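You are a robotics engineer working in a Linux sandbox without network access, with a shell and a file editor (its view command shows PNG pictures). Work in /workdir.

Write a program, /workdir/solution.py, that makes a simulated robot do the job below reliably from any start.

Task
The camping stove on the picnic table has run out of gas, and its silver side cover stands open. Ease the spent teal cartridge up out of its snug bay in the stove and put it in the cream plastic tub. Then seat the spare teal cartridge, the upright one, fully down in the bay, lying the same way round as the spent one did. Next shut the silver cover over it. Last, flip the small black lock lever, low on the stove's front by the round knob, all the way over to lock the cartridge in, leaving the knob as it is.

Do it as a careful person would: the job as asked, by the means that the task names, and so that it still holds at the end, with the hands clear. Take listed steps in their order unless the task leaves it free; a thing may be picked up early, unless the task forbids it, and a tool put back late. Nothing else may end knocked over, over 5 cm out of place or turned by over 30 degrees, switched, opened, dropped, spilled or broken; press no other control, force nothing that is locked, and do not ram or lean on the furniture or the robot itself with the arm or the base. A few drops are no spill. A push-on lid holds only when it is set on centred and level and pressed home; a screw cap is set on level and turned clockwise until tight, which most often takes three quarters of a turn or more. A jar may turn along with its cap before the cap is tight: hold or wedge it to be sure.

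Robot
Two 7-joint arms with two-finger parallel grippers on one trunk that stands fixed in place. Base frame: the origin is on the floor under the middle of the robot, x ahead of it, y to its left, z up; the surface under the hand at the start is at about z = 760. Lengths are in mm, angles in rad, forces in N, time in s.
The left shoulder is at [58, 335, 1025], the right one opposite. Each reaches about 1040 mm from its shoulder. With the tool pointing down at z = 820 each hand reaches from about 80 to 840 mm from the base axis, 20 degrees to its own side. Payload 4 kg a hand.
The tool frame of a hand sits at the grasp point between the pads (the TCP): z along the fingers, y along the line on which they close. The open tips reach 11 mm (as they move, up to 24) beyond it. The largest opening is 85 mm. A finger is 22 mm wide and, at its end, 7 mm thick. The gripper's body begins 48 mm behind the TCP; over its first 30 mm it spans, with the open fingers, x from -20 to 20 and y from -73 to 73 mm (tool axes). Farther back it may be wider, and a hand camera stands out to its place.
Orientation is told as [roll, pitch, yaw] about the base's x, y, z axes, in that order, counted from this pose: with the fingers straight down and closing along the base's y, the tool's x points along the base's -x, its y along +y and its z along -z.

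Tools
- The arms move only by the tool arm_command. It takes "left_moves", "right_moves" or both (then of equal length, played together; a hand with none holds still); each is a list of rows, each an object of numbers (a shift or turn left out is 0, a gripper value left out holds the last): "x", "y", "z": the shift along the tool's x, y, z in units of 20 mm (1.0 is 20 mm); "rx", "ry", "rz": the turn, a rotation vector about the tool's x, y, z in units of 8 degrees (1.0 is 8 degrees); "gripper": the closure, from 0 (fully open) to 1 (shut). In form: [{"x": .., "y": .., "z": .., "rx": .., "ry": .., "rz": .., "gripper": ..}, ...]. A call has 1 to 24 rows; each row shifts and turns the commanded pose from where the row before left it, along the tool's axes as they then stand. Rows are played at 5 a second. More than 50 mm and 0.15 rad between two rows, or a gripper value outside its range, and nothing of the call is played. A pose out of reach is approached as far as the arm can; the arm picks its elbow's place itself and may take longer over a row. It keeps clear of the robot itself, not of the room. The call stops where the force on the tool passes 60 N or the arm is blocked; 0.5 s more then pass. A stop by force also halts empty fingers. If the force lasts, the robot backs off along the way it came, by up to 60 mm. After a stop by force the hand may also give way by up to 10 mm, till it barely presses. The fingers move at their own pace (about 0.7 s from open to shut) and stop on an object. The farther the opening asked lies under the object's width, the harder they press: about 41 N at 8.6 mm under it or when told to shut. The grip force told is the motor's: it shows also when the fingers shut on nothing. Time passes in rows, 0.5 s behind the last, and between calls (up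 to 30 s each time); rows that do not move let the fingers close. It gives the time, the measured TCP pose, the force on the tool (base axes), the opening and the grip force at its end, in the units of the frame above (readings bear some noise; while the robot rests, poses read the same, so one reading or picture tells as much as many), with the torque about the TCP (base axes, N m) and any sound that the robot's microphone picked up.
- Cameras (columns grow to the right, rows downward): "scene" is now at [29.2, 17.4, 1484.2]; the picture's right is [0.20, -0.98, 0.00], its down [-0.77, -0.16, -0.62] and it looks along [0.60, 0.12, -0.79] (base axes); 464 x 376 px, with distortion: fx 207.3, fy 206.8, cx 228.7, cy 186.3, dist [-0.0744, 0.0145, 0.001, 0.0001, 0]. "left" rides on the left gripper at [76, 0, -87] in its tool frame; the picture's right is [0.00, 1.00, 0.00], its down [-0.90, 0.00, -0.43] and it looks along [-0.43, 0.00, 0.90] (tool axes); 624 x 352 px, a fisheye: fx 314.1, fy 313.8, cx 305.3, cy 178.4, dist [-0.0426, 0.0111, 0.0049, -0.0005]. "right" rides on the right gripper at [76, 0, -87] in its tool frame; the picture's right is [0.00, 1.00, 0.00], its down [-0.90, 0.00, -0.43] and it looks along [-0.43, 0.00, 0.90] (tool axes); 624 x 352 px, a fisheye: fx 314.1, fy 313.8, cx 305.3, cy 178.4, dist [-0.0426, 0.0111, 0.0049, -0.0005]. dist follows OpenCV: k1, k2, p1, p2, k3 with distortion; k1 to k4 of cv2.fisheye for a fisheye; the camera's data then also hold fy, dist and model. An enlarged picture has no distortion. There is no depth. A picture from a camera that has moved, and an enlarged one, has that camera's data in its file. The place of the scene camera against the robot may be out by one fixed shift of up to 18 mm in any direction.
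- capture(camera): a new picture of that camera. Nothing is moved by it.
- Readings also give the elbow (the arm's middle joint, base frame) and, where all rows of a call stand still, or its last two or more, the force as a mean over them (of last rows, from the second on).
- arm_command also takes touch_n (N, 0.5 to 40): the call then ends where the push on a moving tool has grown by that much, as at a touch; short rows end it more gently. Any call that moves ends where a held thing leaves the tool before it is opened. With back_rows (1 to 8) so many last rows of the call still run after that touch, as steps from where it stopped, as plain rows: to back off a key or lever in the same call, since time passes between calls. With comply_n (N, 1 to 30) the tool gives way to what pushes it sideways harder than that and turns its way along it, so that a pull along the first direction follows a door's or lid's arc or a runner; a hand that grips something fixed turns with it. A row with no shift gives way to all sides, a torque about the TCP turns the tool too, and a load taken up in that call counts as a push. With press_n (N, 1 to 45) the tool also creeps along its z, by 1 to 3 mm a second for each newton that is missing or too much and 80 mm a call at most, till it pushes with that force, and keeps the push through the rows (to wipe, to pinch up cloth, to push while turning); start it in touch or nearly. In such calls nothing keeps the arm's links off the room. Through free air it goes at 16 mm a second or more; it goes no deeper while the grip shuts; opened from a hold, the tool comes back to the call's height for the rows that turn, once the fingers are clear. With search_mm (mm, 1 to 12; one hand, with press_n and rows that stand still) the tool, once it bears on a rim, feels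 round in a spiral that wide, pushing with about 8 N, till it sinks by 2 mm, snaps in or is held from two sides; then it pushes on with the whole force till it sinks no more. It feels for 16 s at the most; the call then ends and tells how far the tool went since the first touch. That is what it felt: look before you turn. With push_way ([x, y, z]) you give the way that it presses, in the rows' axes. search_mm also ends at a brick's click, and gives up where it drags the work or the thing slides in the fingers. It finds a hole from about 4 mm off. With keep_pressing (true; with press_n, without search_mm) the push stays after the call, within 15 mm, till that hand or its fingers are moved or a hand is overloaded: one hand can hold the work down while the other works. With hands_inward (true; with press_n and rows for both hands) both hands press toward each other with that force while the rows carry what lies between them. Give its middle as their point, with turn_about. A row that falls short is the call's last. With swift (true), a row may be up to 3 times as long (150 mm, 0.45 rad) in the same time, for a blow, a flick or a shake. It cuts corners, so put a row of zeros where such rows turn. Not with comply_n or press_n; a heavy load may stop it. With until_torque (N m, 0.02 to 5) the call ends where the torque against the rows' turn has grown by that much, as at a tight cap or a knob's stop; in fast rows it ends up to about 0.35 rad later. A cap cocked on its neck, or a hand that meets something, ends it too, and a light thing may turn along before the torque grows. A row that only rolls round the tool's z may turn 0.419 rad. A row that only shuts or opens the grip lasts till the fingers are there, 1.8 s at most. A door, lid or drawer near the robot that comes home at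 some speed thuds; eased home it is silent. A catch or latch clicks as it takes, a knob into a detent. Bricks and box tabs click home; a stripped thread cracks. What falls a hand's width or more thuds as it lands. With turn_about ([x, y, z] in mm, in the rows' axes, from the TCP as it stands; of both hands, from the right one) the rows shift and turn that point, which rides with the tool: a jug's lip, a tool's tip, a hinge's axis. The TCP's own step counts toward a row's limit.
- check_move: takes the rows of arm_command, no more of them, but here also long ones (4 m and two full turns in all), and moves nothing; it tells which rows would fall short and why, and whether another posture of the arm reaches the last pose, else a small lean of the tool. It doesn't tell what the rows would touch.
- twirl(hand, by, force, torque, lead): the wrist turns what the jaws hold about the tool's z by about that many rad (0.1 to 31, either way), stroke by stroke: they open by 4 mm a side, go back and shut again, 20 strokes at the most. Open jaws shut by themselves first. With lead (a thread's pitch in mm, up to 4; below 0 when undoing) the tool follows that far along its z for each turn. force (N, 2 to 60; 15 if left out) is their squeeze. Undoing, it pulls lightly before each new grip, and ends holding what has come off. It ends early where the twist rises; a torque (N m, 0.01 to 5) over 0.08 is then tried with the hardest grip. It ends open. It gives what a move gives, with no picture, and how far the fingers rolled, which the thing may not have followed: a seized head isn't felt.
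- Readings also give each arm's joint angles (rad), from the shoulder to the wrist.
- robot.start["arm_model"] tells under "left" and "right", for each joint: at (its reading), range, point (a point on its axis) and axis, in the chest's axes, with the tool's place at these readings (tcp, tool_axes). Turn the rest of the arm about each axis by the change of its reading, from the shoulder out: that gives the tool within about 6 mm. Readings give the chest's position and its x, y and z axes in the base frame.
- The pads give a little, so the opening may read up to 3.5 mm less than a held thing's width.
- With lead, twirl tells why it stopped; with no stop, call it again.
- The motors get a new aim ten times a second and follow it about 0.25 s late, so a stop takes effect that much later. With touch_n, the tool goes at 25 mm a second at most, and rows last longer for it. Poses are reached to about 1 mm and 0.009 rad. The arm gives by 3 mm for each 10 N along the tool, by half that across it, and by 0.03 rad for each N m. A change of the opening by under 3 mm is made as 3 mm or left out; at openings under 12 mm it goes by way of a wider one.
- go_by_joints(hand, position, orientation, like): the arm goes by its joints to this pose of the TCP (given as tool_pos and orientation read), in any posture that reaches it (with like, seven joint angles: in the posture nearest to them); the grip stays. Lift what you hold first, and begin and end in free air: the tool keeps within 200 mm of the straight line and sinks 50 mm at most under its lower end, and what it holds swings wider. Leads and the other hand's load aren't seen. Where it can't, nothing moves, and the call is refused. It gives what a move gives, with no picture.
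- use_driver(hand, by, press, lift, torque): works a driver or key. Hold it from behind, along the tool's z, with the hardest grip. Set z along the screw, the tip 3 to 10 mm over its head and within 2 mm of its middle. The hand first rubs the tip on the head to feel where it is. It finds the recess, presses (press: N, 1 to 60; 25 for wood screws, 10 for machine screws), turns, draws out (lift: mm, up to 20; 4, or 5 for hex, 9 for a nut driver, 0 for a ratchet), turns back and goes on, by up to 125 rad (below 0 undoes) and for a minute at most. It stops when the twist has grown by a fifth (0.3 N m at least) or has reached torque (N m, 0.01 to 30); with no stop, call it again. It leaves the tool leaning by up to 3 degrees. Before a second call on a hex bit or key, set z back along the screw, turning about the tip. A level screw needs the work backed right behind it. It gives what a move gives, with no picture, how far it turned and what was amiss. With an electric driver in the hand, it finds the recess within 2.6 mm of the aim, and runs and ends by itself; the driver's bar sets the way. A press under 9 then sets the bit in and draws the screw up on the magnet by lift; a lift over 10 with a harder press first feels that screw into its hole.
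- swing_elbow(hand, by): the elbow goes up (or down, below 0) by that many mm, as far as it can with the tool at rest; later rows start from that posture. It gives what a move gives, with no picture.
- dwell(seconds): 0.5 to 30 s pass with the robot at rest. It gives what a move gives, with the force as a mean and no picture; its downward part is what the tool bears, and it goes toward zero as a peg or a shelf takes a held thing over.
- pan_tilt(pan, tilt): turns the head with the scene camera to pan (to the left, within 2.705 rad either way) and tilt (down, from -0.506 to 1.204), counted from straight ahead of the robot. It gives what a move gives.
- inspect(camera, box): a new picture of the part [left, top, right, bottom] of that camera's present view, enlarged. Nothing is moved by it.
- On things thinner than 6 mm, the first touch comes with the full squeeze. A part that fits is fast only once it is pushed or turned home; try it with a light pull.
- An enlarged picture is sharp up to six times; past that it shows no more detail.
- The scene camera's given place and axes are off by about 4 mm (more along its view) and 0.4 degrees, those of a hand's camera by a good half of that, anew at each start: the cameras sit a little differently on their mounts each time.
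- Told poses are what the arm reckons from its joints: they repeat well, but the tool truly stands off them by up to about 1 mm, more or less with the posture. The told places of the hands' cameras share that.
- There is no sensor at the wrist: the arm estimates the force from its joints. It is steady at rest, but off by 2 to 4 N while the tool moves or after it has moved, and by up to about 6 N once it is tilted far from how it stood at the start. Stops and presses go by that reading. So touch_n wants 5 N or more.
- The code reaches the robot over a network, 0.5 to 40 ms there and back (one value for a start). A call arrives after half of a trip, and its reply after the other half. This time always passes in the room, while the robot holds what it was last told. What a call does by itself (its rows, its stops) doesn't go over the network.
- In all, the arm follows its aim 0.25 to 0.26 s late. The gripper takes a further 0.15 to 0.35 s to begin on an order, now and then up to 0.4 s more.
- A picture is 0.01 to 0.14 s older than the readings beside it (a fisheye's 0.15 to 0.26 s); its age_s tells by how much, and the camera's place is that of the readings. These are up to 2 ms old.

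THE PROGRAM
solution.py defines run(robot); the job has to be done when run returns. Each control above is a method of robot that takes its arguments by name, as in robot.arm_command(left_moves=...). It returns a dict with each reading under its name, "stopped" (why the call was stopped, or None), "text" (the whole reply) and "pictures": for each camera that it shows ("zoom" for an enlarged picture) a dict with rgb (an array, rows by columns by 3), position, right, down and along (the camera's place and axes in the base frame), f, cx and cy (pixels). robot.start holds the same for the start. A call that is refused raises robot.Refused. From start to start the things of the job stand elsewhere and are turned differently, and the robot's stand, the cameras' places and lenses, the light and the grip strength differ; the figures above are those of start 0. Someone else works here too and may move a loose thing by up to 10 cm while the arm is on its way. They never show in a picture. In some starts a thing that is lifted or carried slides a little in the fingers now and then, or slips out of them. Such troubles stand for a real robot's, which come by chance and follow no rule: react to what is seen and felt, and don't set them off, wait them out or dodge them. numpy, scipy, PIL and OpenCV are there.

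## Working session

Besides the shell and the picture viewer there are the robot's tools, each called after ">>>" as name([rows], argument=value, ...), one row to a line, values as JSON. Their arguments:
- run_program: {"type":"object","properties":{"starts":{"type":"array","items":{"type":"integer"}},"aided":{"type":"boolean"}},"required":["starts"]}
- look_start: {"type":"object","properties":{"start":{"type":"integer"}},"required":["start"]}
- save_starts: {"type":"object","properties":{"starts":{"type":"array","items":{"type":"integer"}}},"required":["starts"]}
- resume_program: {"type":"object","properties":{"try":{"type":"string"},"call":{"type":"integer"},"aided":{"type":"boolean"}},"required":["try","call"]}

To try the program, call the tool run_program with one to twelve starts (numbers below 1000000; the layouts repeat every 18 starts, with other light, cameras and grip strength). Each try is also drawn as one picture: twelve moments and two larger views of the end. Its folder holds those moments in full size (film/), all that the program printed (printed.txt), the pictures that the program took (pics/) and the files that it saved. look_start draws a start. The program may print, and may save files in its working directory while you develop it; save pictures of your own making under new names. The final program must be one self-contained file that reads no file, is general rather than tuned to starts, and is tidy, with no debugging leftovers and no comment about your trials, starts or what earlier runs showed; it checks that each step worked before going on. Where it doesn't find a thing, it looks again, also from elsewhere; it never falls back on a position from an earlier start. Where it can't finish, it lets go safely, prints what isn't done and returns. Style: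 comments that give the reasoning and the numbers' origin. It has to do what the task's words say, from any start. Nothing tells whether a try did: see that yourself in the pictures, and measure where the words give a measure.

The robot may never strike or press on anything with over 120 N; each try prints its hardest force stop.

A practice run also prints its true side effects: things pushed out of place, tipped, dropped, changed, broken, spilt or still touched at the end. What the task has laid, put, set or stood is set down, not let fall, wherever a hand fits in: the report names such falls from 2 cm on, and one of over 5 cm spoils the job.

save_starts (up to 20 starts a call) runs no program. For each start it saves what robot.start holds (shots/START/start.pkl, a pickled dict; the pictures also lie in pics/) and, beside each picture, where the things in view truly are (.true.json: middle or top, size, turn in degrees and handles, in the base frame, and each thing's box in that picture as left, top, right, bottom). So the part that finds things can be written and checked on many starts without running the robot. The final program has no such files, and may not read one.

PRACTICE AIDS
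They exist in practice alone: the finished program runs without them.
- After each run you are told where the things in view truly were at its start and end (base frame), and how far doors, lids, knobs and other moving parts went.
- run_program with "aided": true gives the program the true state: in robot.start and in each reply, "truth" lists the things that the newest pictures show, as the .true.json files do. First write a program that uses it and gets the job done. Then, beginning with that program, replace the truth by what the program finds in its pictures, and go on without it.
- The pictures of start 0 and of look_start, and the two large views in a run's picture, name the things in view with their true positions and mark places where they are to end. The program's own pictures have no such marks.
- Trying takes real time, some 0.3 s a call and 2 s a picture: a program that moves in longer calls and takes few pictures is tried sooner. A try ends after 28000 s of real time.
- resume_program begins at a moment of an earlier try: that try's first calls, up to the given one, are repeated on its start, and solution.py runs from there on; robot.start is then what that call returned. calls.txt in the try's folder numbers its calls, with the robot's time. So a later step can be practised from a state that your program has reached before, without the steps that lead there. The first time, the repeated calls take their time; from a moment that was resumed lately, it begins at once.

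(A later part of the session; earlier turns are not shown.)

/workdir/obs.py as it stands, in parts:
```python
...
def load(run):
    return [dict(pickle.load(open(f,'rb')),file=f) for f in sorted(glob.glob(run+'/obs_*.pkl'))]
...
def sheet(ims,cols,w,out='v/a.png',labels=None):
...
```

```bash
cd /workdir; cat src/f_job.py
```

```text
# ---------------------------------------------------------------------------
# The cameras.
# ---------------------------------------------------------------------------
class Eyes:
    """Takes pictures, and corrects the cameras' told places by what has been learnt about them."""

    def __init__(self, robot):
        self.robot = robot
        self.scene_shift = np.zeros(3)  # along the base's axes
        self.right_shift = np.zeros(3)  # along that camera's own axes

    def look(self, camera):
        self.robot.dwell(seconds=0.5)  # a picture may be a quarter of a second old
        view = View(self.robot.capture(camera=camera)["pictures"][camera])
        view.eye += {"scene": self.scene_shift, "right": self.right_shift @ view.axes, "left": 0}[camera]
        return view

    def zoom(self, whole, point, radius):
        """The part of the scene camera's view that is within radius mm of a point, enlarged."""
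        half = radius * whole.focal[0] / np.linalg.norm(point - whole.eye)
        middle = np.clip(whole.project(point), half, whole.size - half)
        box = np.append(middle - half, middle + half).astype(int).tolist()
        view = View(self.robot.inspect(camera="scene", box=box)["pictures"]["zoom"])
        view.eye += self.scene_shift
        return view

    def sweep(self):
        """Views of the scene camera: as the head is, then with it turned, for as long as more are wanted."""
        yield self.look("scene")
        for pan in (0.8, -0.3, 0.3):
            self.robot.pan_tilt(pan=pan, tilt=0.9)
            yield self.look("scene")


# ---------------------------------------------------------------------------
# Grips. The bay leaves 10 mm beside a can and a finger is 7 mm thick, so there
# the right hand can only pinch it with its tips. That is too weak to carry or
# turn it, so the left hand takes it over with a deep grip.
# ---------------------------------------------------------------------------
def deep_grip(height, lean, depth):
    """A can in the tool's frame, held that far from its base by a hand that leans toward the nozzle.

    Its axis is depth mm beyond the TCP; the tips are 18 mm beyond, past its widest part.
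    """
    axis = turn("y", lean) @ [1, 0, 0]
    return Can([0, 0, depth] - height * axis, axis)


def hand_pose(grip, can, toward):
    """The tool's pose that has this can in this grip, the fingers pointing round it toward that side."""
    axes = tool_frame(toward, can.axis) @ tool_frame([0, 0, 1], grip.axis).T
    return can.base - axes @ grip.base, axes


def sides(can):
    """The directions that fingers can come from, by their angle round the can."""
    first = heading(0) if can.upright else -UP
    return {angle: turn_about(can.axis, angle) @ first for angle in range(-180, 180, 15)}


def backed(pose, by):
    return pose[0] - by * pose[1][:, 2], pose[1]


# The high grip leaves room for the right hand at the balance point, and stands a can on
# the tub's floor with the hand over the rim; the can may swivel in it. In the low grip it
# cannot, since its shoulder rests on the palm; that is the one to lay a can in the bay.
HIGH_GRIP, LOW_GRIP = deep_grip(133, 45, 6), deep_grip(108, 35, 10)
# For a can that has fallen where neither fits. They are near its balance point, so it does not swivel.
MAKESHIFT_GRIPS = [deep_grip(100, lean, 10) for lean in (15, -5, -25)]

PINCH_GAP = 69.0   # 1.5 mm of play on both sides of the can
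PINCH_ROLL = 5.0   # degrees: one tip is 6 mm down beside the can when the other meets the wall
PINCH_LIFT = 45.0  # frees the can's middle from the walls, and is no far fall
PINCH_TILT = 12.0  # degrees, nozzle up: keeps the left hand's camera off the valve housing
SLOT_SIDE = CAN_RADIUS - BAY_HALF_WIDTH  # y of a can that lies against the right wall
MIDDLE_X = (FRONT_LIP + BACK_LIP) / 2  # x of a can that is midway between the lips
CARRY_Z = 880.0  # 25 mm over the burner and the valve housing
HOVER_Z = TABLE_Z + TUB_HEIGHT + 50  # a carried can's base clears the tub even if it has slid

# Where the right hand looks at the stove from (stove's frame): from above, with
# the camera before the bay and behind it, and from the cover's side.
FRONT_VIEW = np.array([-50, 0, 1010]), DOWNWARD
BACK_VIEW = np.array([25, 0, 1010]), FACING
SIDE_VIEW = np.array([25, -150, 1010]), turn("x", 45) @ FACING

# The table, the things at its far end, the robot's own stand and its mast.
ROOM = [Block([250, -900, 600], [2000, 900, TABLE_Z]), Block([980, -900, 600], [2000, 900, 1100]),
        Block([-150, -420, 850], [130, 420, 900]), Post([0, 0], 45, 1600)]
# Where things may be that have not been found, the arms stay over the tallest of them.
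UNKNOWN = Block([250, -900, 600], [2000, 900, 980])


# ---------------------------------------------------------------------------
# The job.
# ---------------------------------------------------------------------------
class Job:
    def __init__(self, robot):
        self.eyes, self.refused = Eyes(robot), robot.Refused
        self.left, self.right = Arm(robot, "left"), Arm(robot, "right")
        self.stove = self.tub = self.pot = self.spare_place = None
        self.cans = {}  # "spent" and "spare": where each was last seen at rest
        self.in_hand = None  # which of them was taken up last
        self.surveyed = False

    # ---- Getting about ----
    def obstacles(self, arm, *but):
        """All that an arm has to keep clear of, but for the things named."""
        things = {"arm": [(self.right if arm is self.left else self.left).body()], "room": ROOM}
        if not self.surveyed:
            things["unknown"] = [UNKNOWN]
        else:
            things.update({name: [can.obstacle()] for name, can in self.cans.items()
                           if name != self.in_hand or self.left.held is None})
            things["stove"] = self.stove.obstacles()
            things["tub"] = [Post(self.tub, TUB_RADII[1] + 2, TABLE_Z + TUB_HEIGHT)]
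            # The pot's handles stand out by 30 mm.
            things["pot"] = [] if self.pot is None else [Post(self.pot, POT_RADIUS + 31, POT_TOP)]
        return [obstacle for name, parts in things.items() if name not in but for obstacle in parts]

    def park(self, *arms):
        """Put arms out to the sides, where they hide nothing from the scene camera."""
        for arm in arms:
            place = np.array([330, 620 if arm is self.left else -620, 1150])
            if np.linalg.norm(arm.position - place) > 10:
                arm.travel({yaw: [(place, turn("z", yaw) @ DOWNWARD)] for yaw in range(0, 360, 30)},
                           self.obstacles(arm), [UNKNOWN])

    def withdraw(self, arm):
        """Draw a hand that is down among the things back from them; an empty one then opens."""
        if arm.position[2] < 950:
            arm.shift(90 * UP if arm.held else -80 * arm.axes[:, 2], speed=80)
        if arm.held is None and arm.gap < 83:
            arm.set_gap(85)

    def on_stove(self, position, axes):
        return self.stove.at(position), self.stove.axes @ axes

    def view_from(self, viewpoint):
        if not self.right.is_at(*self.on_stove(*viewpoint)):
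            self.right.travel({0: [self.on_stove(*viewpoint)]}, self.obstacles(self.right))
        return self.eyes.look("right")

    def view_down_on(self, point):
        """A view of the left camera from 350 mm over the table. It looks aslant, so the hand stands back."""
        over = np.append(point[:2], TABLE_Z + 270)
        options = {(yaw, back): [(over - back * heading(yaw), turn("z", yaw) @ DOWNWARD)]
                   for yaw in range(0, 360, 30) for back in (50, 130)}
        self.left.travel(options, self.obstacles(self.left), [UNKNOWN])
        return self.eyes.look("left")

    def table_views(self):
        """Views of the table for as long as more are wanted: from the head, then from over the things."""
        self.park(self.left, self.right)
        for view in self.eyes.sweep():
            self.see_tub(view)
            pot = find_pot(view)
            self.pot = self.pot if pot is None else pot
            yield view
        for place in (self.spare_place, self.tub, self.stove.at(BURNER)):
            yield self.view_down_on(place)

    # ---- Finding the things ----
    def survey(self):
        """Find all things, and learn how the right hand's and the scene camera really sit."""
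        self.eyes.scene_shift = self.eyes.right_shift = np.zeros(3)
        self.park(self.left, self.right)
        for whole in self.eyes.sweep():
            self.tub, support = find_tub(whole, WORK_LOW, WORK_HIGH)
            fits = sorted((can_of_blob(whole, blob) for _, blob in teal_patches(whole)), key=lambda fit: fit[1])
            self.cans = {"spare" if can.upright else "spent": can for can, _ in fits}
            if support > 0.6 and len(self.cans) == 2:
                break
        else:
            raise Setback("the tub and the two cartridges are not all in view")
        self.stove = Stove(*self.cans["spent"].at(sum(LABEL) / 2)[:2], 0)
        close_up = self.eyes.zoom(whole, self.stove.at(0, 100, WALL_TOP), 260)
        self.measure_stove()
        spent = self.cans["spent"] = self.look_into_bay()
        if spent is None:
            raise Setback("there is no cartridge in the bay")

        # The scene camera is off by as much as it sees the can and the stove out of place.
        seen, _ = fit_can(close_up, spent, np.eye(3)[:2], spread=25)
        ray, error = unit(spent.middle - close_up.eye), spent.base - seen.base
        shift = refine(lambda by, _: self.stove.outline() - by, error - (error @ ray) * ray, [8, 8, 8],
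                       [close_up], "light", (5, 3, 2, 2))
        if np.linalg.norm(shift) > 40:  # 18 mm and the mount's play would not explain that
            raise Setback("the stove has been moved")
        self.eyes.scene_shift = shift
        whole.eye += shift
        self.pot = find_pot(whole)
        self.see_tub(whole)
        self.spare_place = self.cans["spare"].base
        self.surveyed = True

    def measure_stove(self):
        """Fit the stove to two views from opposite sides, in which the camera's own error is opposite too."""
        views, poses = [], []
        for viewpoint in (FRONT_VIEW, BACK_VIEW):
            views.append(self.view_from(viewpoint))
            self.see_stove(views[-1])
            poses.append(self.stove.pose)
        if np.linalg.norm(poses[0] - poses[1]) > 18:
            raise Setback("the stove has been moved")
        fit = refine(lambda values, view: Stove(*values[:3]).outline() - values[3:] @ view.axes,
                     [*np.mean(poses, 0), 0, 0, 0], [5, 5, 2, 3, 3, 3], views, "light", (6, 4, 2, 2))
        self.stove, self.eyes.right_shift = Stove(*fit[:3]), fit[3:]

    def see_stove(self, view, edges=OPEN_EDGES):
        """Bring the stove's place up to date; it is loose, so it is sought 130 mm around."""
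        left = self.left
        for thing in [left.body()] + ([left.carried().obstacle()] if left.held else []):
            edges = edges[~thing.hide(self.stove.outline(edges)[:, 0], view.eye)]
        if len(edges) < 15:
            raise Setback("the stove is hidden")
        stove, support = fit_stove(view, self.stove, edges)
        if support < 0.6:
            stove, support = max((stove, support), find_stove(view, self.stove, 130, edges), key=lambda fit: fit[1])
        note('stove', stove.pose - self.stove.pose, round(support, 2), len(edges))
        if support < 0.4:
            raise Setback("the stove is not in view")
        self.stove = stove

    def see_tub(self, view):
        self.tub, support = max(find_tub(view, self.tub - 130, self.tub + 130), (self.tub, 0.45), key=lambda fit: fit[1])
        note('tub', self.tub, round(support, 2))
        return support > 0.45

    def look_into_bay(self):
        """The can that is in or on the bay, if there is one."""
        view = self.view_from(BACK_VIEW)
        self.see_stove(view)
        seated = Can(self.stove.at(MIDDLE_X + CAN_LENGTH / 2, 0, SEATED_Z), -self.stove.back)
        can, support = fit_can(view, seated, [self.stove.back, self.stove.left], spread=20)
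        note('bay', self.stove.local(can.base), round(support, 2))
        # A can that is not seated fits badly so, but so does a label that is washed out by glare.
        loose = None if support > 0.7 else self.can_near(view, seated.middle, 130, max(0.35, support + 0.1))
        return nozzle_first(view, can) if loose is None and support > 0.4 else loose

    def can_near(self, view, point, radius, least=0.35):
        """The can within a radius of a point that is seen best, if there is one with that much support."""
        fits = [can_of_blob(view, blob) for _, blob in teal_patches(view)]
        note('near', [(can.middle, can.axis, round(support, 2)) for can, support in fits])
        fits = [fit for fit in fits if fit[1] > least and np.linalg.norm(fit[0].middle - point) < radius]
        return max(fits, key=lambda fit: fit[1])[0] if fits else None

    def in_bay(self, can):
        x, y, z = self.stove.local(can.middle)
        return abs(x) < 40 and abs(y) < 9 and abs(z - SEATED_Z) < 5 and abs(can.axis[2]) < 0.07

    def in_tub(self, can):
        return np.linalg.norm((can.middle - self.tub)[:2]) < TUB_RADII[1] - 15

    def locate(self, name):
        """Find a can anew: it may have been moved, have fallen or have just been put down."""
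        last = self.cans[name]
        other = self.cans["spare" if name == "spent" else "spent"]
        self.park(self.left)
        can = self.look_into_bay() if np.abs(self.stove.local(last.middle)[:2]).max() < 150 else None
        if can is None:
            for view in self.table_views():
                # The two cans look alike; the other one is within 10 cm of where it was.
                found = [one for one in self.cans_on_table(view) if np.linalg.norm(one.middle - other.middle)
                         > min(110, np.linalg.norm(one.middle - last.middle))]
                if found:
                    can = found[0]
                    break
            else:
                raise Setback(f"the {name} cartridge is not in view")
            if np.abs(self.stove.local(can.middle)[:2]).max() < 70:
                can = self.look_into_bay() or can
            elif not (can.upright or self.in_tub(can)):
                # Only a near view tells whether a fallen can lies flat or leans on something.
                can = self.can_near(self.view_down_on(can.middle), can.middle, 120) or can
        self.cans[name] = can
        note('located', name, can.middle, can.axis)
        return can

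    def cans_on_table(self, view):
        """The cans in a view, those that are seen best first."""
        fits = []
        for _, blob in teal_patches(view):
            # Of a can in the tub only the label's upper part shows, about level with the rim.
            standing = Can(view.on_level(blob.mean(0), TABLE_Z + TUB_HEIGHT - 10) * [1, 1, 0] + TUB_FLOOR * UP, UP)
< truncated lines 286-321 >
...e Setback("the left hand met something before it was round the cartridge")
        self.left.set_gap(0)
        if not 60 < self.left.gap < 70:
            self.left.set_gap(85)
            raise Setback("the left hand missed the cartridge")
        self.left.held = grip

    def pick_up(self, name, grips):
        """Take a can that stands or lies in the open. Its place is checked twice on the way in."""
        left, can = self.left, self.cans[name]
        obstacles = self.obstacles(left, name)
        for grip in grips:
            options = self.grasp_options(can, grip, 170)  # outside a can that is 10 cm nearer than thought
            if left.choices(options, obstacles):
                break
        angle = left.travel(options, obstacles, [can.obstacle()])
        for back, allowed in ((70, 35), (45, 20)):
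            view = self.eyes.look("left")
            seen, support = fit_can(view, can, np.eye(3)[:2], spread=15) if can.upright else fit_free_can(view, can)
            note('pick', seen.middle, seen.axis, round(support, 2))
            seen = nozzle_first(view, seen) if support > 0.6 and not can.upright else seen
            seen = seen if support > 0.6 else self.can_near(view, can.middle, 150)
            if seen is None:
                raise Setback(f"the {name} cartridge is not where it was")
            moved = np.linalg.norm(seen.balls() - can.balls(), axis=1).max()
            can = self.cans[name] = seen
            if moved > allowed:
                raise Setback(f"the {name} cartridge has been moved")
            pose = hand_pose(grip, can, sides(can)[angle])
            left.move(*backed(pose, back), speed=120)
        self.close_on(pose, grip)

    def pinch(self, can):
        """Pinch a can in the bay with the right fingertips. Gives the can as they then have it."""
        right, stove = self.right, self.stove
        axes = stove.axes @ turn("x", -PINCH_ROLL) @ FACING
        along = stove.local(can.at(BALANCE))[0]
        # The slot beside the can is 3 mm wider than the finger, so nearby places are tried too.
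        for aside in (0, -1.5, 1.5, -3):
            balance = stove.at(along, SLOT_SIDE + aside, SEATED_Z)
            goal = balance - (tip_reach(PINCH_GAP) + 4) * axes[:, 2]  # the walls stop the tips 4 mm short
            if right.gap > PINCH_GAP + 5:
                right.move(goal + 45 * UP, axes)
            right.move(goal + 10 * UP, touch=10)
            if right.stopped:
                raise Setback("the right hand met something over the bay")
            right.set_gap(PINCH_GAP)  # rolls the can to the right wall
            right.move(goal - 5 * UP, speed=12, touch=10)
            note('pinch', aside, right.position - goal)
            # A tip that has landed on the left wall stops 6 mm early.
            if right.position[2] < goal[2] + 4:
                break
        else:
            raise Setback("the fingers do not get down beside the cartridge")
        right.set_gap(0)
        if not 60 < right.gap < 68:
            raise Setback("the right hand missed the cartridge")
        return Can(balance - BALANCE * can.axis, can.axis)

    def lift_out(self, name):
        """Ease a can out of the bay with the right hand and pass it to the left one."""
        left, right = self.left, self.right
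        can = self.pinch(self.cans[name])
        down, axes = right.aim
        # It goes up midway between the lips, so that neither end catches.
        slide = (MIDDLE_X - self.stove.local(can.middle)[0]) * self.stove.back
        tilt = turn_about(np.cross(can.axis, UP), PINCH_TILT)
        lifted = can.moved(slide + PINCH_LIFT * UP, tilt)
        try:
            # The left hand waits close by, so that the pinch has to hold only briefly. It
            # leans a little to one side, where the arms have more room for each other.
            options = self.grasp_options(lifted, HIGH_GRIP, 50)
            del options[0]
            angle = left.travel(options, self.obstacles(left, name, "arm") + [right.body(slide + PINCH_LIFT * UP)],
                                [right.body(), can.obstacle()])
            right.held = can.relative(down, axes)
            right.follow([(down + slide + 2 * UP, axes), (down + slide + 20 * UP, axes),
                          (lifted.middle + tilt @ (down - can.middle), tilt @ axes)], speed=25)
            self.close_on(options[angle][1], HIGH_GRIP)
        except Setback:
            self.withdraw(left)
            if right.held:
                right.follow([(down + slide + rise * UP, axes) for rise in (20, 0)], touch=10)
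            raise
        finally:
            right.held = None
            right.set_gap(85)
        right.shift(-100 * right.axes[:, 2], speed=120)
        right.travel({0: [self.on_stove(*SIDE_VIEW)]}, self.obstacles(right) + [lifted.obstacle()])

    # ---- Putting a can down ----
    def release(self, gap):
        """Let go of the can, which now stands or lies, and draw the left hand back."""
        left = self.left
        self.cans[self.in_hand], left.held = left.carried(), None
        left.set_gap(gap)
        left.shift(-90 * left.axes[:, 2], speed=80)
        self.withdraw(left)

    def upright_pose(self, foot, z, angle):
        """The left hand's pose that has its can upright over a place, with the base at height z."""
        return hand_pose(self.left.held, Can([foot[0], foot[1], z], UP), heading(angle))

    def bring_over(self, foot, angles):
        """Carry the can upright over a place, with the fingers heading one of these ways. Gives that way."""
        options = {angle: [self.upright_pose(foot, z, angle) for z in (HOVER_Z, TABLE_Z)] for angle in angles}
        return self.left.travel(options, self.obstacles(self.left, "tub"), self.obstacles(self.left))

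    def stand(self, foot, floor, angle):
        """Lower the can till its base touches, and let go if that was on the floor."""
        left = self.left
        left.move(*self.upright_pose(foot, HOVER_Z - 30, angle), speed=80)
        left.move(*self.upright_pose(foot, floor - 20, angle), touch=8)
        note('floor', left.carried().base, left.force)
        if left.carried().base[2] > floor + 25:
            left.move(*self.upright_pose(foot, HOVER_Z, angle), speed=80)
            raise Setback("the cartridge met something on its way down")
        self.release(85)

    def stand_in_tub(self):
        angles = range(-180, 180, 15)
        for _ in range(5):
            angle, aimed_at = self.bring_over(self.tub, angles), self.tub
            # From here the left camera sees only the can; the scene camera sees it and the tub.
            whole = self.eyes.look("scene")
            if not (self.see_tub(whole) and self.see_grip(self.eyes.zoom(whole, self.left.carried().middle, 150))):
                # The arm may be in the way, so it comes from another side.
                angles = [other for other in angles if heading(other) @ heading(angle) < 0.8]
            elif np.linalg.norm(self.tub - aimed_at) < 20:
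                return self.stand(self.tub, TUB_FLOOR, angle)
        raise Setback("the cartridge is not seen over the tub")

    def let_go(self):
        """Stand a can that is still in the hand on the freest spot between the things, which is on the table."""
        if self.left.held:
            corners = np.array([self.stove.at(BURNER), self.tub, self.spare_place])
            spots = np.random.default_rng(0).dirichlet([1, 1, 1], 300) @ corners * [1, 1, 0] + SEATED_Z * UP
            room = np.min([thing.distance(spots) for thing in self.obstacles(self.left, "arm", "room")], 0)
            spot = spots[room.argmax()]
            self.stand(spot, TABLE_Z, self.bring_over(spot, range(-180, 180, 15)))

    def laying_pose(self, rise):
        """The left hand's pose that has the can's base that far over the bay's floor.

        The fingers do not fit into the bay, so the nozzle is raised just so far
        that they stay over its walls. The base passes the clamp's lip at 6 mm.
        """
        for slope in np.radians(np.arange(5, 30, 0.5)):
            base = self.stove.at(BACK_LIP - 6 - CAN_RADIUS * math.sin(slope), 0, BAY_FLOOR + CAN_RADIUS * math.cos(slope))
            axis = math.sin(slope) * UP - math.cos(slope) * self.stove.back
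            position, axes = hand_pose(self.left.held, Can(base, axis), -UP)
            # The lower corner of a tip, which is 22 mm wide.
            if position[2] + tip_reach(2 * CAN_RADIUS) * axes[2, 2] - 11 * abs(axes[2, 0]) > WALL_TOP:
                break
        return position + rise * UP, axes

    def lay_in_bay(self):
        """Lower the can into the bay base first, watched from the side by the right hand."""
        left = self.left
        self.see_stove(self.view_from(SIDE_VIEW))
        # 120 mm up, a can that has swivelled by 20 degrees still clears the clamp.
        left.travel({0: [self.laying_pose(120), self.laying_pose(0)]}, self.obstacles(left, "stove"), self.stove.obstacles())
        for rise in (80, 75):
            view = self.eyes.look("right")
            self.see_stove(view)
            if not self.see_grip(view):
                raise Setback("the cartridge in the hand is not in view")
            left.move(*self.laying_pose(rise), speed=80)
        goal = self.laying_pose(0)[0]
        left.move(goal - 6 * UP, touch=8)
        self.see_grip(self.eyes.look("right"), least=0.3)  # the walls hide half of it now
        # Let go, the can sinks level with its middle straight down.
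        x, _, z = self.stove.local(left.carried().middle)
        note('laid', left.position - goal, x, z, left.carried().axis)
        if z > SEATED_Z + 24 or abs(x - MIDDLE_X) > 9:
            left.shift(100 * UP, speed=60)
            raise Setback("the cartridge did not go into the bay")
        self.release(78)

    # ---- Pressing with the shut right fingertips ----
    def tip_pose(self, tip, axes):
        """The pose that puts the shut fingertips at a point of the stove's frame."""
        return backed(self.on_stove(tip, axes), tip_reach(0))

    def tip_height(self):
        return self.right.position[2] + tip_reach(0) * self.right.axes[2, 2]

    def press(self, tip, axes, travel):
        """Press from above on a part that gives by up to travel mm. True if it stopped the tips at tip."""
        right = self.right
        right.move(*self.tip_pose(tip + (travel + 8) * UP, axes), speed=80)
        # A light press is tried first; a stiff part takes up to 40 N. Arm and fingers give by
        # up to 0.6 mm for each N, so the aim lies that far beyond the stop. At 5 mm/s nothing thuds.
        for force in (15, 40):
            right.move(*self.tip_pose(tip - (0.6 * force + 5) * UP, axes), speed=5, touch=force)
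            short = self.tip_height() - tip[2]
            note('press', force, round(short, 1), bool(right.stopped), right.force)
            if not 2.5 < short < travel + 3:
                break
        right.move(*self.tip_pose(tip + (travel + 45) * UP, axes), speed=80)
        return abs(short) < 3.5

    # ---- The steps. Each starts from what it sees, so that it can be tried again. ----
    def bin_spent(self):
        if self.left.held is None:
            if self.in_tub(self.locate("spent")):
                return
            self.take("spent", [HIGH_GRIP, LOW_GRIP, *MAKESHIFT_GRIPS])
        if self.left.held.axis[2] > -0.45:
            # Leaning less than 27 degrees, the hand would meet the tub's rim. The bay lets it grip anew.
            self.lay_in_bay()
            raise Setback("the spent cartridge needs a better grip")
        self.stand_in_tub()
        if not self.in_tub(self.locate("spent")):
            raise Setback("the spent cartridge is not in the tub")

    def seat_spare(self):
        def seated():
            can = self.locate("spare")
            return self.in_bay(can) and can.axis @ self.stove.back < 0

        if self.left.held is not None or not seated():
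            if self.left.held is None:
                self.take("spare", [LOW_GRIP, *MAKESHIFT_GRIPS])
            self.lay_in_bay()
            if not seated():
                raise Setback("the spare cartridge does not lie in the bay")
        self.right.set_gap(0)
        if not self.press(self.stove.local(self.cans["spare"].middle) * [1, 1, 0] + (SEATED_Z + CAN_RADIUS) * UP, FACING, 10):
            raise Setback("the spare cartridge is not fully down")

    def shut_cover(self):
        """Push the cover over from outside, on an arc round its hinge, and press it down."""
        right = self.right
        self.see_stove(self.view_from(BACK_VIEW), BURNER_EDGES)
        right.set_gap(0)
        # The cover stands at 115 degrees; its outer face is met at about 150, 80 mm from the hinge.
        outside = HINGE + [0, -100, 45]
        arc = [HINGE + turn("x", angle) @ [0, 80, 0] for angle in range(145, 35, -10)]
        right.move(*self.tip_pose(outside + 100 * UP, FACING))
        right.move(*self.tip_pose(outside + 45 * UP, FACING), speed=80)
        right.move(*self.tip_pose(outside, FACING), touch=10)
        if right.stopped:
            raise Setback("the right hand met something beside the cover")
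        right.follow([self.tip_pose(tip, FACING) for tip in arc], speed=50)
        if not self.press(COVER_TOP, FACING, 12):
            raise Setback("the cover is not shut")

    def lock(self):
        """Press the lever's end down to its stop."""
        right = self.right
        self.see_stove(self.view_from(FRONT_VIEW), SHUT_EDGES)
        right.set_gap(0)
        # The hand leans away from the housing over the lever, and a little to the
        # left: the right elbow cannot fold enough to bring it nearer to its shoulder.
        axes = turn("yx", [-10, -7]) @ DOWNWARD
        right.travel({0: [self.tip_pose(LEVER_END + rise * UP, axes) for rise in (110, 0)]},
                     self.obstacles(right, "stove"), self.stove.obstacles())
        if not self.press(LEVER_END, axes, 20):
            raise Setback("the lever has not gone over")

    def attempt(self, step):
        """Try a step, and again after a setback. True if it has worked."""
        for _ in range(7):
            try:
                self.withdraw(self.left)
                self.withdraw(self.right)
                step()
                return True
            except (Setback, self.refused) as setback:
                print(f"Setback: {setback}.")
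        return False


def run(robot):
    job = Job(robot)
    steps = [("find the things", job.survey), ("put the spent cartridge in the tub", job.bin_spent),
             ("seat the spare cartridge", job.seat_spare), ("shut the cover", job.shut_cover),
             ("flip the lock lever", job.lock)]
    while steps and job.attempt(steps[0][1]):
        del steps[0]
    job.attempt(job.let_go)
    job.attempt(lambda: job.park(job.left, job.right))
    print("Not done: " + "; ".join(name for name, _ in steps) + "." if steps else "Done.")
```

```bash
cd /workdir; sed -n 283,325p src/f_job.py; cat lg.sh; cat src/z_log.py; cat obs.py
```

```text
        for _, blob in teal_patches(view):
            # Of a can in the tub only the label's upper part shows, about level with the rim.
            standing = Can(view.on_level(blob.mean(0), TABLE_Z + TUB_HEIGHT - 10) * [1, 1, 0] + TUB_FLOOR * UP, UP)
            fits.append((standing, 0.5) if self.in_tub(standing) else can_of_blob(view, blob))
        note('table', [(can.middle, can.axis, round(support, 2)) for can, support in fits])
        return [can for can, support in sorted(fits, key=lambda fit: -fit[1]) if support > 0.25]

    def see_grip(self, view, least=0.5):
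        """Bring up to date how the can sits in the left hand: it slides and swivels between the pads."""
        left = self.left
        x, y, z = left.axes.T
        can, support = fit_can(view, left.carried(), [x, z], [y], spread=25)
        grip = can.relative(left.position, left.axes)
        note('grip', grip.middle, round(math.degrees(math.asin(-grip.axis[2])), 1), round(support, 2), 'was', left.held.middle)
        # Its axis has to pass between the pads.
        seen = support > least and np.linalg.norm(np.cross(grip.base, grip.axis)) < 25
        if seen:
            left.held = grip
        return seen

    # ---- Taking a can up ----
    def take(self, name, grips):
        """Get a can into the left hand and lift it clear."""
        self.in_hand = name
        if self.in_bay(self.cans[name]):
            self.lift_out(name)
        else:
            self.pick_up(name, grips)
        self.left.lift(CARRY_Z)

    def grasp_options(self, can, grip, back):
        poses = {angle: hand_pose(grip, can, toward) for angle, toward in sides(can).items()}
        return {angle: [backed(pose, back), pose] for angle, pose in poses.items()}

    def close_on(self, pose, grip):
        """Bring the open left hand the last of the way and shut it on the can."""
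        self.left.move(*pose, touch=10)
        if np.linalg.norm(self.left.position - pose[0]) > 6:
            raise Setback("the left hand met something before it was round the cartridge")
        self.left.set_gap(0)
        if not 60 < self.left.gap < 70:
            self.left.set_gap(85)
            raise Setback("the left hand missed the cartridge")
#!/bin/bash
# lg.sh run from to
sed -n "${2:-1},${3:-9999}p" runs/$1/log.txt | grep -v "capture\|inspect" | sed 's/stops so far[^N]*N//; s/the force on the tool changed.*/TOUCH/; s/^ *#//; s/\.[0-9] \(arm\|go_\)/ \1/' | cut -c1-${W:-140}


# ---- development only ----
import builtins, warnings
warnings.simplefilter('ignore')
_f = open('log.txt', 'w')
def note(*a): builtins.print(*a, file=_f, flush=True)
def print(*a): builtins.print(*a); note(*a)
class _Log:
    def __init__(s, r): s._r = r; s.start = r.start; s.Refused = r.Refused; s.last = r.start; s.rd = r.start; s._seen = set(); s.n = 0
    def __getattr__(s, n):
        f = getattr(s._r, n)
        def g(**k):
            try: L = f(**k)
            except s._r.Refused as e:
                note('  #', n, 'REFUSED', e); raise
            s.last = L; s.n += 1
            if 'left_tool_pos' in L:
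                s.rd = L
                known = ('time', 'left_', 'right_', 'left j', 'right j', 'chest', 'head')
                extra = [l.split('hand):')[-1][:70] for l in L['text'].split('\n') if not l.startswith(known)]
                for h in ('left', 'right'):
                    if k.get('hand') == h or h + '_moves' in k:
                        note(f'  #{s.n}', L['time'], n[:3], h[0], *L[h + '_tool_pos'], 'o', *np.round(np.degrees(L[h + '_orientation'])).astype(int), 'F', *L[h + '_wrist_force'], 'gap', L[h + '_finger_gap'], int(L[h + '_finger_force']), *extra)
            else: note(f'  #{s.n}', n, k.get('camera'))
            if n in ('capture', 'inspect'):
                import pickle
                pickle.dump(dict(pic=list(L['pictures'].values())[0], camera=k['camera'], kind=n, truth=L.get('truth'), rd={a: b for a, b in s.rd.items() if a.startswith(('left_', 'right_'))}), open(f'obs_{s.n:03d}.pkl', 'wb'))
            if 'truth' in L:
                now = {}
                for t in L['truth']:
                    if t['name'] in ('butane cartridge', 'mixing tub', 'butane stove'):
                        d = t['name'][7:10] + str([int(v) for v in t['centre']]) + f" y{t['yaw']:.0f} t{t['tilt']}"
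                        e = ''
                        for h in ('left', 'right'):
                            A = Rotation.from_euler('xyz', s.rd[h + '_orientation']).as_matrix() @ DOWNWARD
                            v = (np.array(t['centre']) - s.rd[h + '_tool_pos']) @ A
                            if np.linalg.norm(v) < 80 and 50 < s.rd[h + '_finger_gap'] < 70: e += f' in {h[0]}{np.round(v).astype(int).tolist()}'
                        now[d] = e
                new = [a + now[a] for a in now if a not in s._seen]
                if new: note('  #     TRUE', *new)
                s._seen |= set(now)
            return L
        return g
_run = run
def run(robot):
    np.set_printoptions(precision=2, suppress=True, linewidth=170)
    _run(_Log(robot))
import pickle,glob,re,numpy as np
from PIL import Image, ImageDraw
def load(run):
    return [dict(pickle.load(open(f,'rb')),file=f) for f in sorted(glob.glob(run+'/obs_*.pkl'))]
def start_of(run): return int(re.search(r'start(\d+)',run).group(1))
RUNS=['runs/013_start9']+[f'runs/014_start{s}' for s in (8,13,20,21,22,23)]
def sheet(ims,cols,w,out='v/a.png',labels=None):
    ims=[Image.fromarray(np.ascontiguousarray(i)) for i in ims]
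    ims=[i.resize((w,int(i.height*w/i.width)),Image.LANCZOS) for i in ims]
    h=max(i.height for i in ims); W=Image.new('RGB',(w*cols,h*((len(ims)+cols-1)//cols)))
    for k,i in enumerate(ims):
        if labels: ImageDraw.Draw(i).text((3,3),str(labels[k]),fill=(255,255,0))
        W.paste(i,(w*(k%cols),h*(k//cols)))
    W.save(out)
```

```bash
cd /workdir; cat src/a_base.py src/c_arm.py
```

```text
"""Swap the gas cartridge of the camping stove, shut its cover and lock it."""
import math

import cv2
import numpy as np
from scipy import ndimage
from scipy.optimize import least_squares
from scipy.sparse.csgraph import dijkstra
from scipy.spatial.transform import Rotation

# ---------------------------------------------------------------------------
# Geometry helpers. A rotation is a matrix whose columns are the frame's axes.
# ---------------------------------------------------------------------------
UP = np.array([0.0, 0.0, 1.0])
DOWNWARD = np.diag([-1.0, 1.0, -1.0])  # the tool at roll = pitch = yaw = 0
FACING = np.diag([1.0, -1.0, -1.0])    # turned half round, so that its camera faces the robot
TABLE_Z = 760.0                        # from the robot's description


class Setback(Exception):
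    """A step did not work out; the text says why."""


def turn(axis, degrees):
    return Rotation.from_euler(axis, degrees, degrees=True).as_matrix()


def turn_about(axis, degrees):
    return Rotation.from_rotvec(np.radians(degrees) * unit(axis)).as_matrix()


def unit(v):
    v = np.asarray(v, float)
    return v / np.linalg.norm(v, axis=-1, keepdims=True)


def heading(degrees):
    return np.array([math.cos(math.radians(degrees)), math.sin(math.radians(degrees)), 0.0])


def tool_frame(x, z):
    """The tool's axes with its fingers along z and its camera on the side of x."""
    z = unit(z)
    y = unit(np.cross(z, x))
    return np.column_stack([np.cross(y, z), y, z])


def tip_reach(gap):
    """How far the tips stand beyond the TCP at this opening.

    The fingers swing on links: 57 mm ones, 40.6 degrees off the tool's axis
    when open, give the stated 11 mm open and 24 mm shut.
    """
    spread = math.sin(math.radians(40.6)) - (85.0 - gap) / 2 / 57.0
    return 11.0 + 57.0 * (math.sqrt(1 - spread ** 2) - math.cos(math.radians(40.6)))


# ---------------------------------------------------------------------------
# One arm: straight moves by rows, long moves by joints.
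# ---------------------------------------------------------------------------
NO_LOAD = np.zeros((0, 4))
EMPTY_GAP = 55.0  # fingers closer than this have no cartridge between them
LOST = "left the tool"  # how the robot tells that a thing has gone from between the fingers


class Arm:
    def __init__(self, robot, side):
        self.robot, self.side = robot, side
        self.chain = Chain(robot.start, side)
        self.held = None  # the can in the hand, in the tool's frame
        self.take(robot.start)
        self.aim = self.position, self.axes

    def take(self, reply, by_joints=False):
        """Keep this arm's readings from a reply."""
        def read(name):
            return np.array(reply[f"{self.side}_{name}"], float)
        self.position = read("tool_pos")
        self.axes = Rotation.from_euler("xyz", read("orientation")).as_matrix() @ DOWNWARD
        self.joints, self.force, self.gap = read("joint angles"), read("wrist_force"), float(read("finger_gap"))
        self.stopped, self.text = reply["stopped"], reply["text"]
        if self.stopped or by_joints:
            self.aim = self.position, self.axes  # the robot resets its commanded pose too
        if self.held is not None and (self.gap < EMPTY_GAP or LOST in self.text):
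            self.held = None
            raise Setback(f"the cartridge slipped out of the {self.side} hand")

    def command(self, rows, **options):
        self.take(self.robot.arm_command(**{f"{self.side}_moves": rows}, **options))

    def follow(self, poses, speed=200.0, touch=None):
        """Go straight from pose to pose at this speed (mm/s), or till a touch of so many N."""
        (position, axes), rows = self.aim, []
        for goal, goal_axes in poses:
            twist = Rotation.from_matrix(axes.T @ goal_axes).as_rotvec()
            # Five rows a second, each under the limit of 0.15 rad.
            count = max(1, math.ceil(max(np.linalg.norm(goal - position) * 5 / speed,
                                         np.linalg.norm(twist) / 0.12)))
            for _ in range(count):
                values = np.append(axes.T @ (goal - position) / 20, np.degrees(twist) / 8) / count
                rows.append(dict(zip(("x", "y", "z", "rx", "ry", "rz"), values.tolist())))
                axes = axes @ Rotation.from_rotvec(twist / count).as_matrix()
            position = goal
        # Rows count from the commanded pose, not from the measured one.
        self.aim = position, axes
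        for first in range(0, len(rows), 24):
            self.command(rows[first:first + 24], **({"touch_n": touch} if touch else {}))
            if self.stopped and LOST in self.stopped:  # the fingers only brushed something
                return self.follow(poses[-1:], speed, touch)
            if self.stopped and touch:
                return
            if self.stopped:
                raise Setback(f"the {self.side} arm was stopped: {self.stopped}")
        # In contact the arm gives 3 mm per 10 N, so 18 mm at the force limit.
        if np.linalg.norm(self.position - position) > 18:
            self.aim = self.position, self.axes
            raise Setback(f"the {self.side} arm fell short")

    def move(self, position, axes=None, **options):
        self.follow([(position, self.aim[1] if axes is None else axes)], **options)

    def shift(self, by, **options):
        self.move(self.aim[0] + by, **options)

    def set_gap(self, gap):
        self.command([{"gripper": float(np.clip(1 - gap / 85, 0, 1))}])

    def carried(self):
        """The can in the hand, in the base frame."""
        return self.held.carried(self.position, self.axes)

    def body(self, shift=np.zeros(3)):
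        """This arm as an obstacle for the other one."""
        centres, radii = self.chain.balls(self.joints[None], NO_LOAD)
        return Balls(centres[0] + shift, radii)

    def load(self):
        """Balls round the can in the hand. Held far from its balance point, it may swing down between the pads."""
        if self.held is None:
            return NO_LOAD
        swings = (0, 40, 80) if self.held.at(BALANCE) @ self.held.axis < -38 else (0,)
        return np.vstack([self.held.carried(np.zeros(3), turn("y", angle)).balls() for angle in swings])

    def lift(self, z):
        """Raise the load, gently at first, till all of it is over this height."""
        load = self.load()
        rise = z - (self.position[2] + load[:, :3] @ self.axes[2] - load[:, 3]).min()
        self.shift(25 * UP, speed=50)
        self.shift(max(rise - 25, 25) * UP, speed=120)

    def room(self, q, obstacles, load):
        """How far (mm) the balls are from the obstacles (obstacles x postures x balls), and their radii."""
        centres, radii = self.chain.balls(q, load)
        return np.array([obstacle.distance(centres) for obstacle in obstacles]) - radii, radii

    def rate(self, poses, obstacles):
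        """Postures for the first of a row of poses, with marks for how well they serve all."""
        q = self.chain.postures(*poses[0])
        if not len(q):
            return q, np.zeros(0)
        first, good = self.chain.solve(q, *poses[0])
        q, slack, room = first, np.inf, np.inf
        for pose in poses:
            q, reached = self.chain.solve(q, *pose)
            good &= reached
            slack = np.minimum(slack, self.chain.slack(q))
            gaps, radii = self.room(q, obstacles, NO_LOAD)
            room = np.minimum(room, (gaps / radii).min((0, 2)))
        good &= (slack > 0.1) & (room > 0)
        # Half a radian to the limits is plenty, and so is a ball's own radius of room:
        # fingers have to come near things, elbows do not. Beyond that, short ways win.
        marks = (np.minimum(slack / 0.5, 1) + np.minimum(room, 1)
                 - 0.1 * np.linalg.norm(first - self.joints, axis=1))
        return first[good], marks[good]

    def route(self, goal, obstacles):
        """Postures that lead to the goal 25 mm clear of each obstacle, or as clear as both ends are."""
        ends, load = np.array([self.joints, goal]), self.load()
        wanted = np.minimum(25, self.room(ends, obstacles, load)[0].min((1, 2), keepdims=True) - 3)

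        def to_spare(q):
            return (self.room(q, obstacles, load)[0] - wanted).min((0, 2))

        # Detours may pass through postures scattered round the direct way.
        scatter = np.random.default_rng(0).normal(0, 0.3, (1200, 7))
        vias = np.linspace(*ends, len(scatter)) + scatter
        vias = vias[(self.chain.slack(vias) > 0.15) & (to_spare(vias) > 15)]
        nodes = np.vstack([ends, vias[::len(vias) // 150 + 1]])
        lengths = np.linalg.norm(nodes[:, None] - nodes, axis=2) + 0.2
        if self.held:
            # A load is carried low, in case it slips: 100 mm of needless height count as one radian.
            middles = ((nodes[:, None] + nodes) / 2).reshape(-1, 7)
            heights = self.chain.forward(middles)[0][:, 7, 2].reshape(lengths.shape)
            peaks = np.maximum(heights, heights.diagonal())
            lengths += np.maximum(peaks - heights.diagonal()[:2].max(), 0) / 100
        # Only the legs of the shortest way are tested; blocked ones are struck out.
        for _ in range(400):
            before = dijkstra(lengths, indices=0, return_predecessors=True)[1]
            if before[1] < 0:
                break
            way = [1]
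            while way[0] != 0:
                way.insert(0, before[way[0]])
            blocked = [(a, b) for a, b in zip(way, way[1:]) if to_spare(np.linspace(nodes[a], nodes[b], 30)).min() < 0]
            if not blocked:
                return nodes[way[1:]]
            for a, b in blocked:
                lengths[a, b] = lengths[b, a] = 0
        return None

    def swing(self, goal, halvings=3):
        """Go straight to a posture by the joints, in halves where that is too far for one call."""
        points, _, tool = self.chain.forward(np.linspace(self.joints, goal, 15))
        path = points[:, 7]
        # go_by_joints keeps within 200 mm of the chord and 50 mm under its lower end.
        strays = np.linalg.norm(path - np.linspace(path[0], path[-1], 15), axis=1).max()
        if halvings == 0 or strays < 120 and path[:, 2].min() > min(path[0, 2], path[-1, 2]) - 30:
            try:
                reply = self.robot.go_by_joints(
                    hand=self.side, position=path[-1].tolist(), like=goal.tolist(),
                    orientation=Rotation.from_matrix(tool[-1] @ DOWNWARD).as_euler("xyz").tolist())
            except self.robot.Refused:
                if halvings == 0:
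                    raise
            else:
                self.take(reply, by_joints=True)
                if self.stopped:
                    raise Setback(f"the {self.side} arm was stopped: {self.stopped}")
                return
        self.swing((self.joints + goal) / 2, halvings - 1)
        self.swing(goal, halvings - 1)

    def choices(self, options, obstacles):
        """The best few ways to take one of the options, each as its key and its first posture.

        options maps a key to a row of poses that the arm is to go through next.
        """
        rated = []
        for key, poses in options.items():
            postures, marks = self.rate(poses, obstacles)
            rated += [(marks[i], key, postures[i]) for i in np.argsort(-marks)[:max(3, 8 // len(options))]]
        return [entry[1:] for entry in sorted(rated, key=lambda entry: -entry[0])[:15]]

    def travel(self, options, obstacles, on_the_way=()):
        """Go to the first pose of the best option, and give that option's key.

        on_the_way are further obstacles, which the options' poses may touch.
        """
        for key, q in self.choices(options, obstacles):
            corners = self.route(q, [*obstacles, *on_the_way])
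            if corners is None:
                continue
            try:
                for corner in corners:
                    self.swing(corner)
            except self.robot.Refused:  # the robot would come too near itself
                continue
            return key
        raise Setback(f"the {self.side} arm finds no free way")

    def is_at(self, position, axes):
        return np.linalg.norm(self.position - position) < 10 and np.abs(self.axes - axes).max() < 0.05
```

```bash
cd /workdir; ls runs/028_start106 | head -30; grep -n "laid\|grip\|Setback\|pick\|bay\|located" runs/028_start106/log.txt | cut -c1-200 | head -100; cat runs/028_start106/printed.txt | head -30
```

```text
calls.txt
film
film.png
log.txt
obs_004.pkl
obs_005.pkl
obs_009.pkl
obs_012.pkl
obs_014.pkl
obs_016.pkl
obs_036.pkl
obs_037.pkl
obs_045.pkl
obs_047.pkl
obs_050.pkl
obs_053.pkl
obs_061.pkl
obs_066.pkl
obs_069.pkl
obs_073.pkl
obs_076.pkl
obs_079.pkl
obs_082.pkl
obs_086.pkl
obs_089.pkl
obs_092.pkl
obs_095.pkl
obs_099.pkl
obs_102.pkl
obs_105.pkl
14:bay [ 87.78  -4.99 809.  ] 0.85
18:bay [ 87.79  -5.06 809.  ] 0.86
19:located spent [553.48 -12.74 809.  ] [-1.   -0.01  0.  ]
42:grip [-24.66   0.    49.15] 55.3 0.67 was [-29.7   0.   35.7]
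53:located spent [526.72 395.9  855.  ] [0. 0. 1.]
57:located spare [745.51 437.33 851.  ] [0. 0. 1.]
60:pick [744.54 434.35 851.  ] [0. 0. 1.] 0.78
63:pick [744.54 434.97 851.  ] [0. 0. 1.] 0.7
77:grip [-28.32  -0.    30.96] 37.7 0.86 was [-13.93   0.    19.75]
81:grip [-15.6   -0.    41.19] 64.4 0.85 was [-28.32  -0.    30.96]
85:grip [-16.8   -0.    41.18] 64.7 0.77 was [-15.6   -0.    41.19]
86:laid [-0.2  -0.92 22.39] -2.0939208027156466 847.9937873851887 [-0.98 -0.    0.2 ]
88:Setback: the cartridge did not go into the bay.
94:grip [-16.9   -0.    40.38] 65.3 0.86 was [-16.8   -0.    41.18]
98:grip [-17.61  -0.    40.29] 65.3 0.87 was [-16.9   -0.    40.38]
102:grip [-15.91  -0.    41.21] 65.1 0.72 was [-17.61  -0.    40.29]
103:laid [ 0.18 -0.13 22.13] -3.020289491475774 846.0221708777589 [-0.98 -0.    0.21]
105:Setback: the cartridge did not go into the bay.
111:grip [-13.01  -0.    42.54] 71.6 0.87 was [-15.91  -0.    41.21]
115:grip [-13.38  -0.    43.14] 72.7 0.86 was [-13.01  -0.    42.54]
119:grip [-12.02  -0.    42.79] 73.8 0.8 was [-13.38  -0.    43.14]
120:laid [ 0.75 -0.01 38.23] -3.0955083332579933 863.1066595521174 [-0.97 -0.01  0.23]
122:Setback: the cartridge did not go into the bay.
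128:grip [-11.46  -0.    43.16] 76.0 0.88 was [-12.02  -0.    42.79]
132:grip [-11.54  -0.    43.44] 76.7 0.87 was [-11.46  -0.    43.16]
136:grip [-10.45  -0.    43.62] 76.9 0.79 was [-11.54  -0.    43.44]
137:laid [ 0.12  0.09 47.69] -3.0757334969784926 872.3933634871437 [-0.98 -0.01  0.22]
139:Setback: the cartridge did not go into the bay.
145:grip [-8.69 -0.   43.82] 80.2 0.87 was [-10.45  -0.    43.62]
149:grip [-8.19 -0.   44.25] 82.3 0.88 was [-8.69 -0.   43.82]
153:grip [-6.35  0.   44.15] 84.8 0.86 was [-8.19 -0.   44.25]
154:laid [ 0.05 -0.11 60.02] -3.567930194748127 883.9619627865272 [-0.97 -0.    0.26]
156:Setback: the cartridge did not go into the bay.
159:Setback: the left arm finds no free way.
162:Setback: the left arm finds no free way.
163:Setback: the left arm finds no free way.
164:Setback: the left arm finds no free way.
165:Setback: the left arm finds no free way.
166:Setback: the left arm finds no free way.
167:Setback: the left arm finds no free way.
168:Setback: the left arm finds no free way.
169:Setback: the left arm finds no free way.
Setback: the cartridge did not go into the bay.
Setback: the cartridge did not go into the bay.
Setback: the cartridge did not go into the bay.
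Setback: the cartridge did not go into the bay.
Setback: the cartridge did not go into the bay.
Setback: the left arm finds no free way.
Setback: the left arm finds no free way.
Setback: the left arm finds no free way.
Setback: the left arm finds no free way.
Setback: the left arm finds no free way.
Setback: the left arm finds no free way.
Setback: the left arm finds no free way.
Setback: the left arm finds no free way.
Setback: the left arm finds no free way.
Not done: seat the spare cartridge; shut the cover; flip the lock lever.
```

```bash
cd /workdir; W=170 ./lg.sh 028_start106 55 110; python3 -c "
from obs import *
o=load('runs/028_start106')
sel=[x for x in o if any(k in x['file'] for k in ('061','066','069','073','076','079','082','105'))]
sheet([x['pic']['rgb'] for x in sel],3,520,labels=[x['file'][-7:-4] for x in sel])
"
```

```text
tub [547.52 408.38   0.  ] 0.98
table [(array([745.51, 437.33, 851.  ]), array([0., 0., 1.]), np.float64(0.73)), (array([526.58, 396.13, 855.  ]), array([0., 0., 1.]), 0.5)]
located spare [745.51 437.33 851.  ] [0. 0. 1.]
48 94 go_ l 641.2 541.9 970.4 o 0 55 135 F -0.3 -0.6 0.9 gap 84.7 0
pick [744.54 434.35 851.  ] [0. 0. 1.] 0.78
51 97 arm l 698.5 480.8 914.3 o -1 55 135 F 0.4 -0.6 0.5 gap 84.7 0
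pick [744.54 434.97 851.  ] [0. 0. 1.] 0.7
54 99 arm l 713.2 466.0 900.7 o -1 55 135 F -0.6 0.6 -0.4 gap 84.7 0
55 102 arm l 739.5 440.3 874.7 o -1 55 135 F 0.3 1.5 0.3 gap 84.7 0
56 103 arm l 739.3 440.1 875.1 o -1 55 135 F 0.3 1.4 0.8 gap 66.0 23
57 104 arm l 739.1 440.0 899.0 o 0 55 135 F 0.7 1.5 -4.8 gap 65.5 22
58 106 arm l 738.8 440.2 1008.0 o 0 55 135 F 0.3 -1.5 -4.2 gap 65.5 22
59 109 go_ r 582.4 -157.1 1010.1 o -45 0 -180 F 1.1 0.6 1.0 gap 85.2 0
stove [-0.23  0.51 -0.21] 0.71 151
62 112 go_ l 653.3 687.0 1014.2 o -31 29 131 F -0.5 -0.1 -2.5 gap 65.5 22
63 116 go_ l 512.4 64.6 1007.8 o -8 -4 30 F 2.1 1.8 -2.8 gap 65.5 22
64 117 go_ l 533.2 -7.1 957.0 o 0 -25 0 F 0.0 2.0 -2.4 gap 65.5 22
stove [-0.47  0.05  0.17] 0.7 71
grip [-28.32  -0.    30.96] 37.7 0.86 was [-13.93   0.    19.75]
67 120 arm l 514.5 -7.1 917.6 o 0 -28 0 F 0.3 0.4 -2.6 gap 65.3 21
stove [ 0.4   0.33 -0.17] 0.64 87
grip [-15.6   -0.    41.19] 64.4 0.85 was [-28.32  -0.    30.96]
70 125 arm l 511.5 -7.3 912.0 o 0 -54 0 F 0.0 0.3 -3.0 gap 65.3 21
71 128 arm l 511.2 -7.8 859.1 o 0 -53 0 F 0.5 2.4 0.5 gap 65.3 21  TOUCH
grip [-16.8   -0.    41.18] 64.7 0.77 was [-15.6   -0.    41.19]
laid [-0.2  -0.92 22.39] -2.0939208027156466 847.9937873851887 [-0.98 -0.    0.2 ]
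74 132 arm l 510.0 -7.0 958.8 o 0 -54 0 F -1.3 0.3 -2.7 gap 65.3 21
Setback: the cartridge did not go into the bay.
stove [-0.37 -0.34  0.15] 0.68 71
77 134 go_ l 510.4 -7.0 956.2 o 0 -54 0 F -0.3 -0.9 -1.0 gap 65.3 21
stove [ 0.07 -0.1   0.02] 0.68 71
grip [-16.9   -0.    40.38] 65.3 0.86 was [-16.8   -0.    41.18]
80 136 arm l 510.1 -7.4 916.5 o 0 -54 0 F 0.6 -0.1 -1.6 gap 65.3 22
stove [ 0.43  0.29 -0.1 ] 0.64 84
grip [-17.61  -0.    40.29] 65.3 0.87 was [-16.9   -0.    40.38]
83 138 arm l 510.6 -7.7 911.4 o 0 -54 0 F -0.5 0.5 -1.0 gap 65.3 21
84 141 arm l 511.0 -7.2 858.2 o 0 -53 1 F 2.9 0.0 -0.4 gap 65.3 21  TOUCH
grip [-15.91  -0.    41.21] 65.1 0.72 was [-17.61  -0.    40.29]
laid [ 0.18 -0.13 22.13] -3.020289491475774 846.0221708777589 [-0.98 -0.    0.21]
87 145 arm l 508.9 -7.1 957.8 o 0 -54 0 F 0.8 0.9 -2.9 gap 65.3 21
Setback: the cartridge did not go into the bay.
stove [-0.48 -0.19  0.11] 0.68 71
90 147 go_ l 510.9 -7.2 955.6 o 0 -54 0 F -1.4 0.4 -1.4 gap 65.3 20
stove [-0.05 -0.01 -0.01] 0.68 71
```

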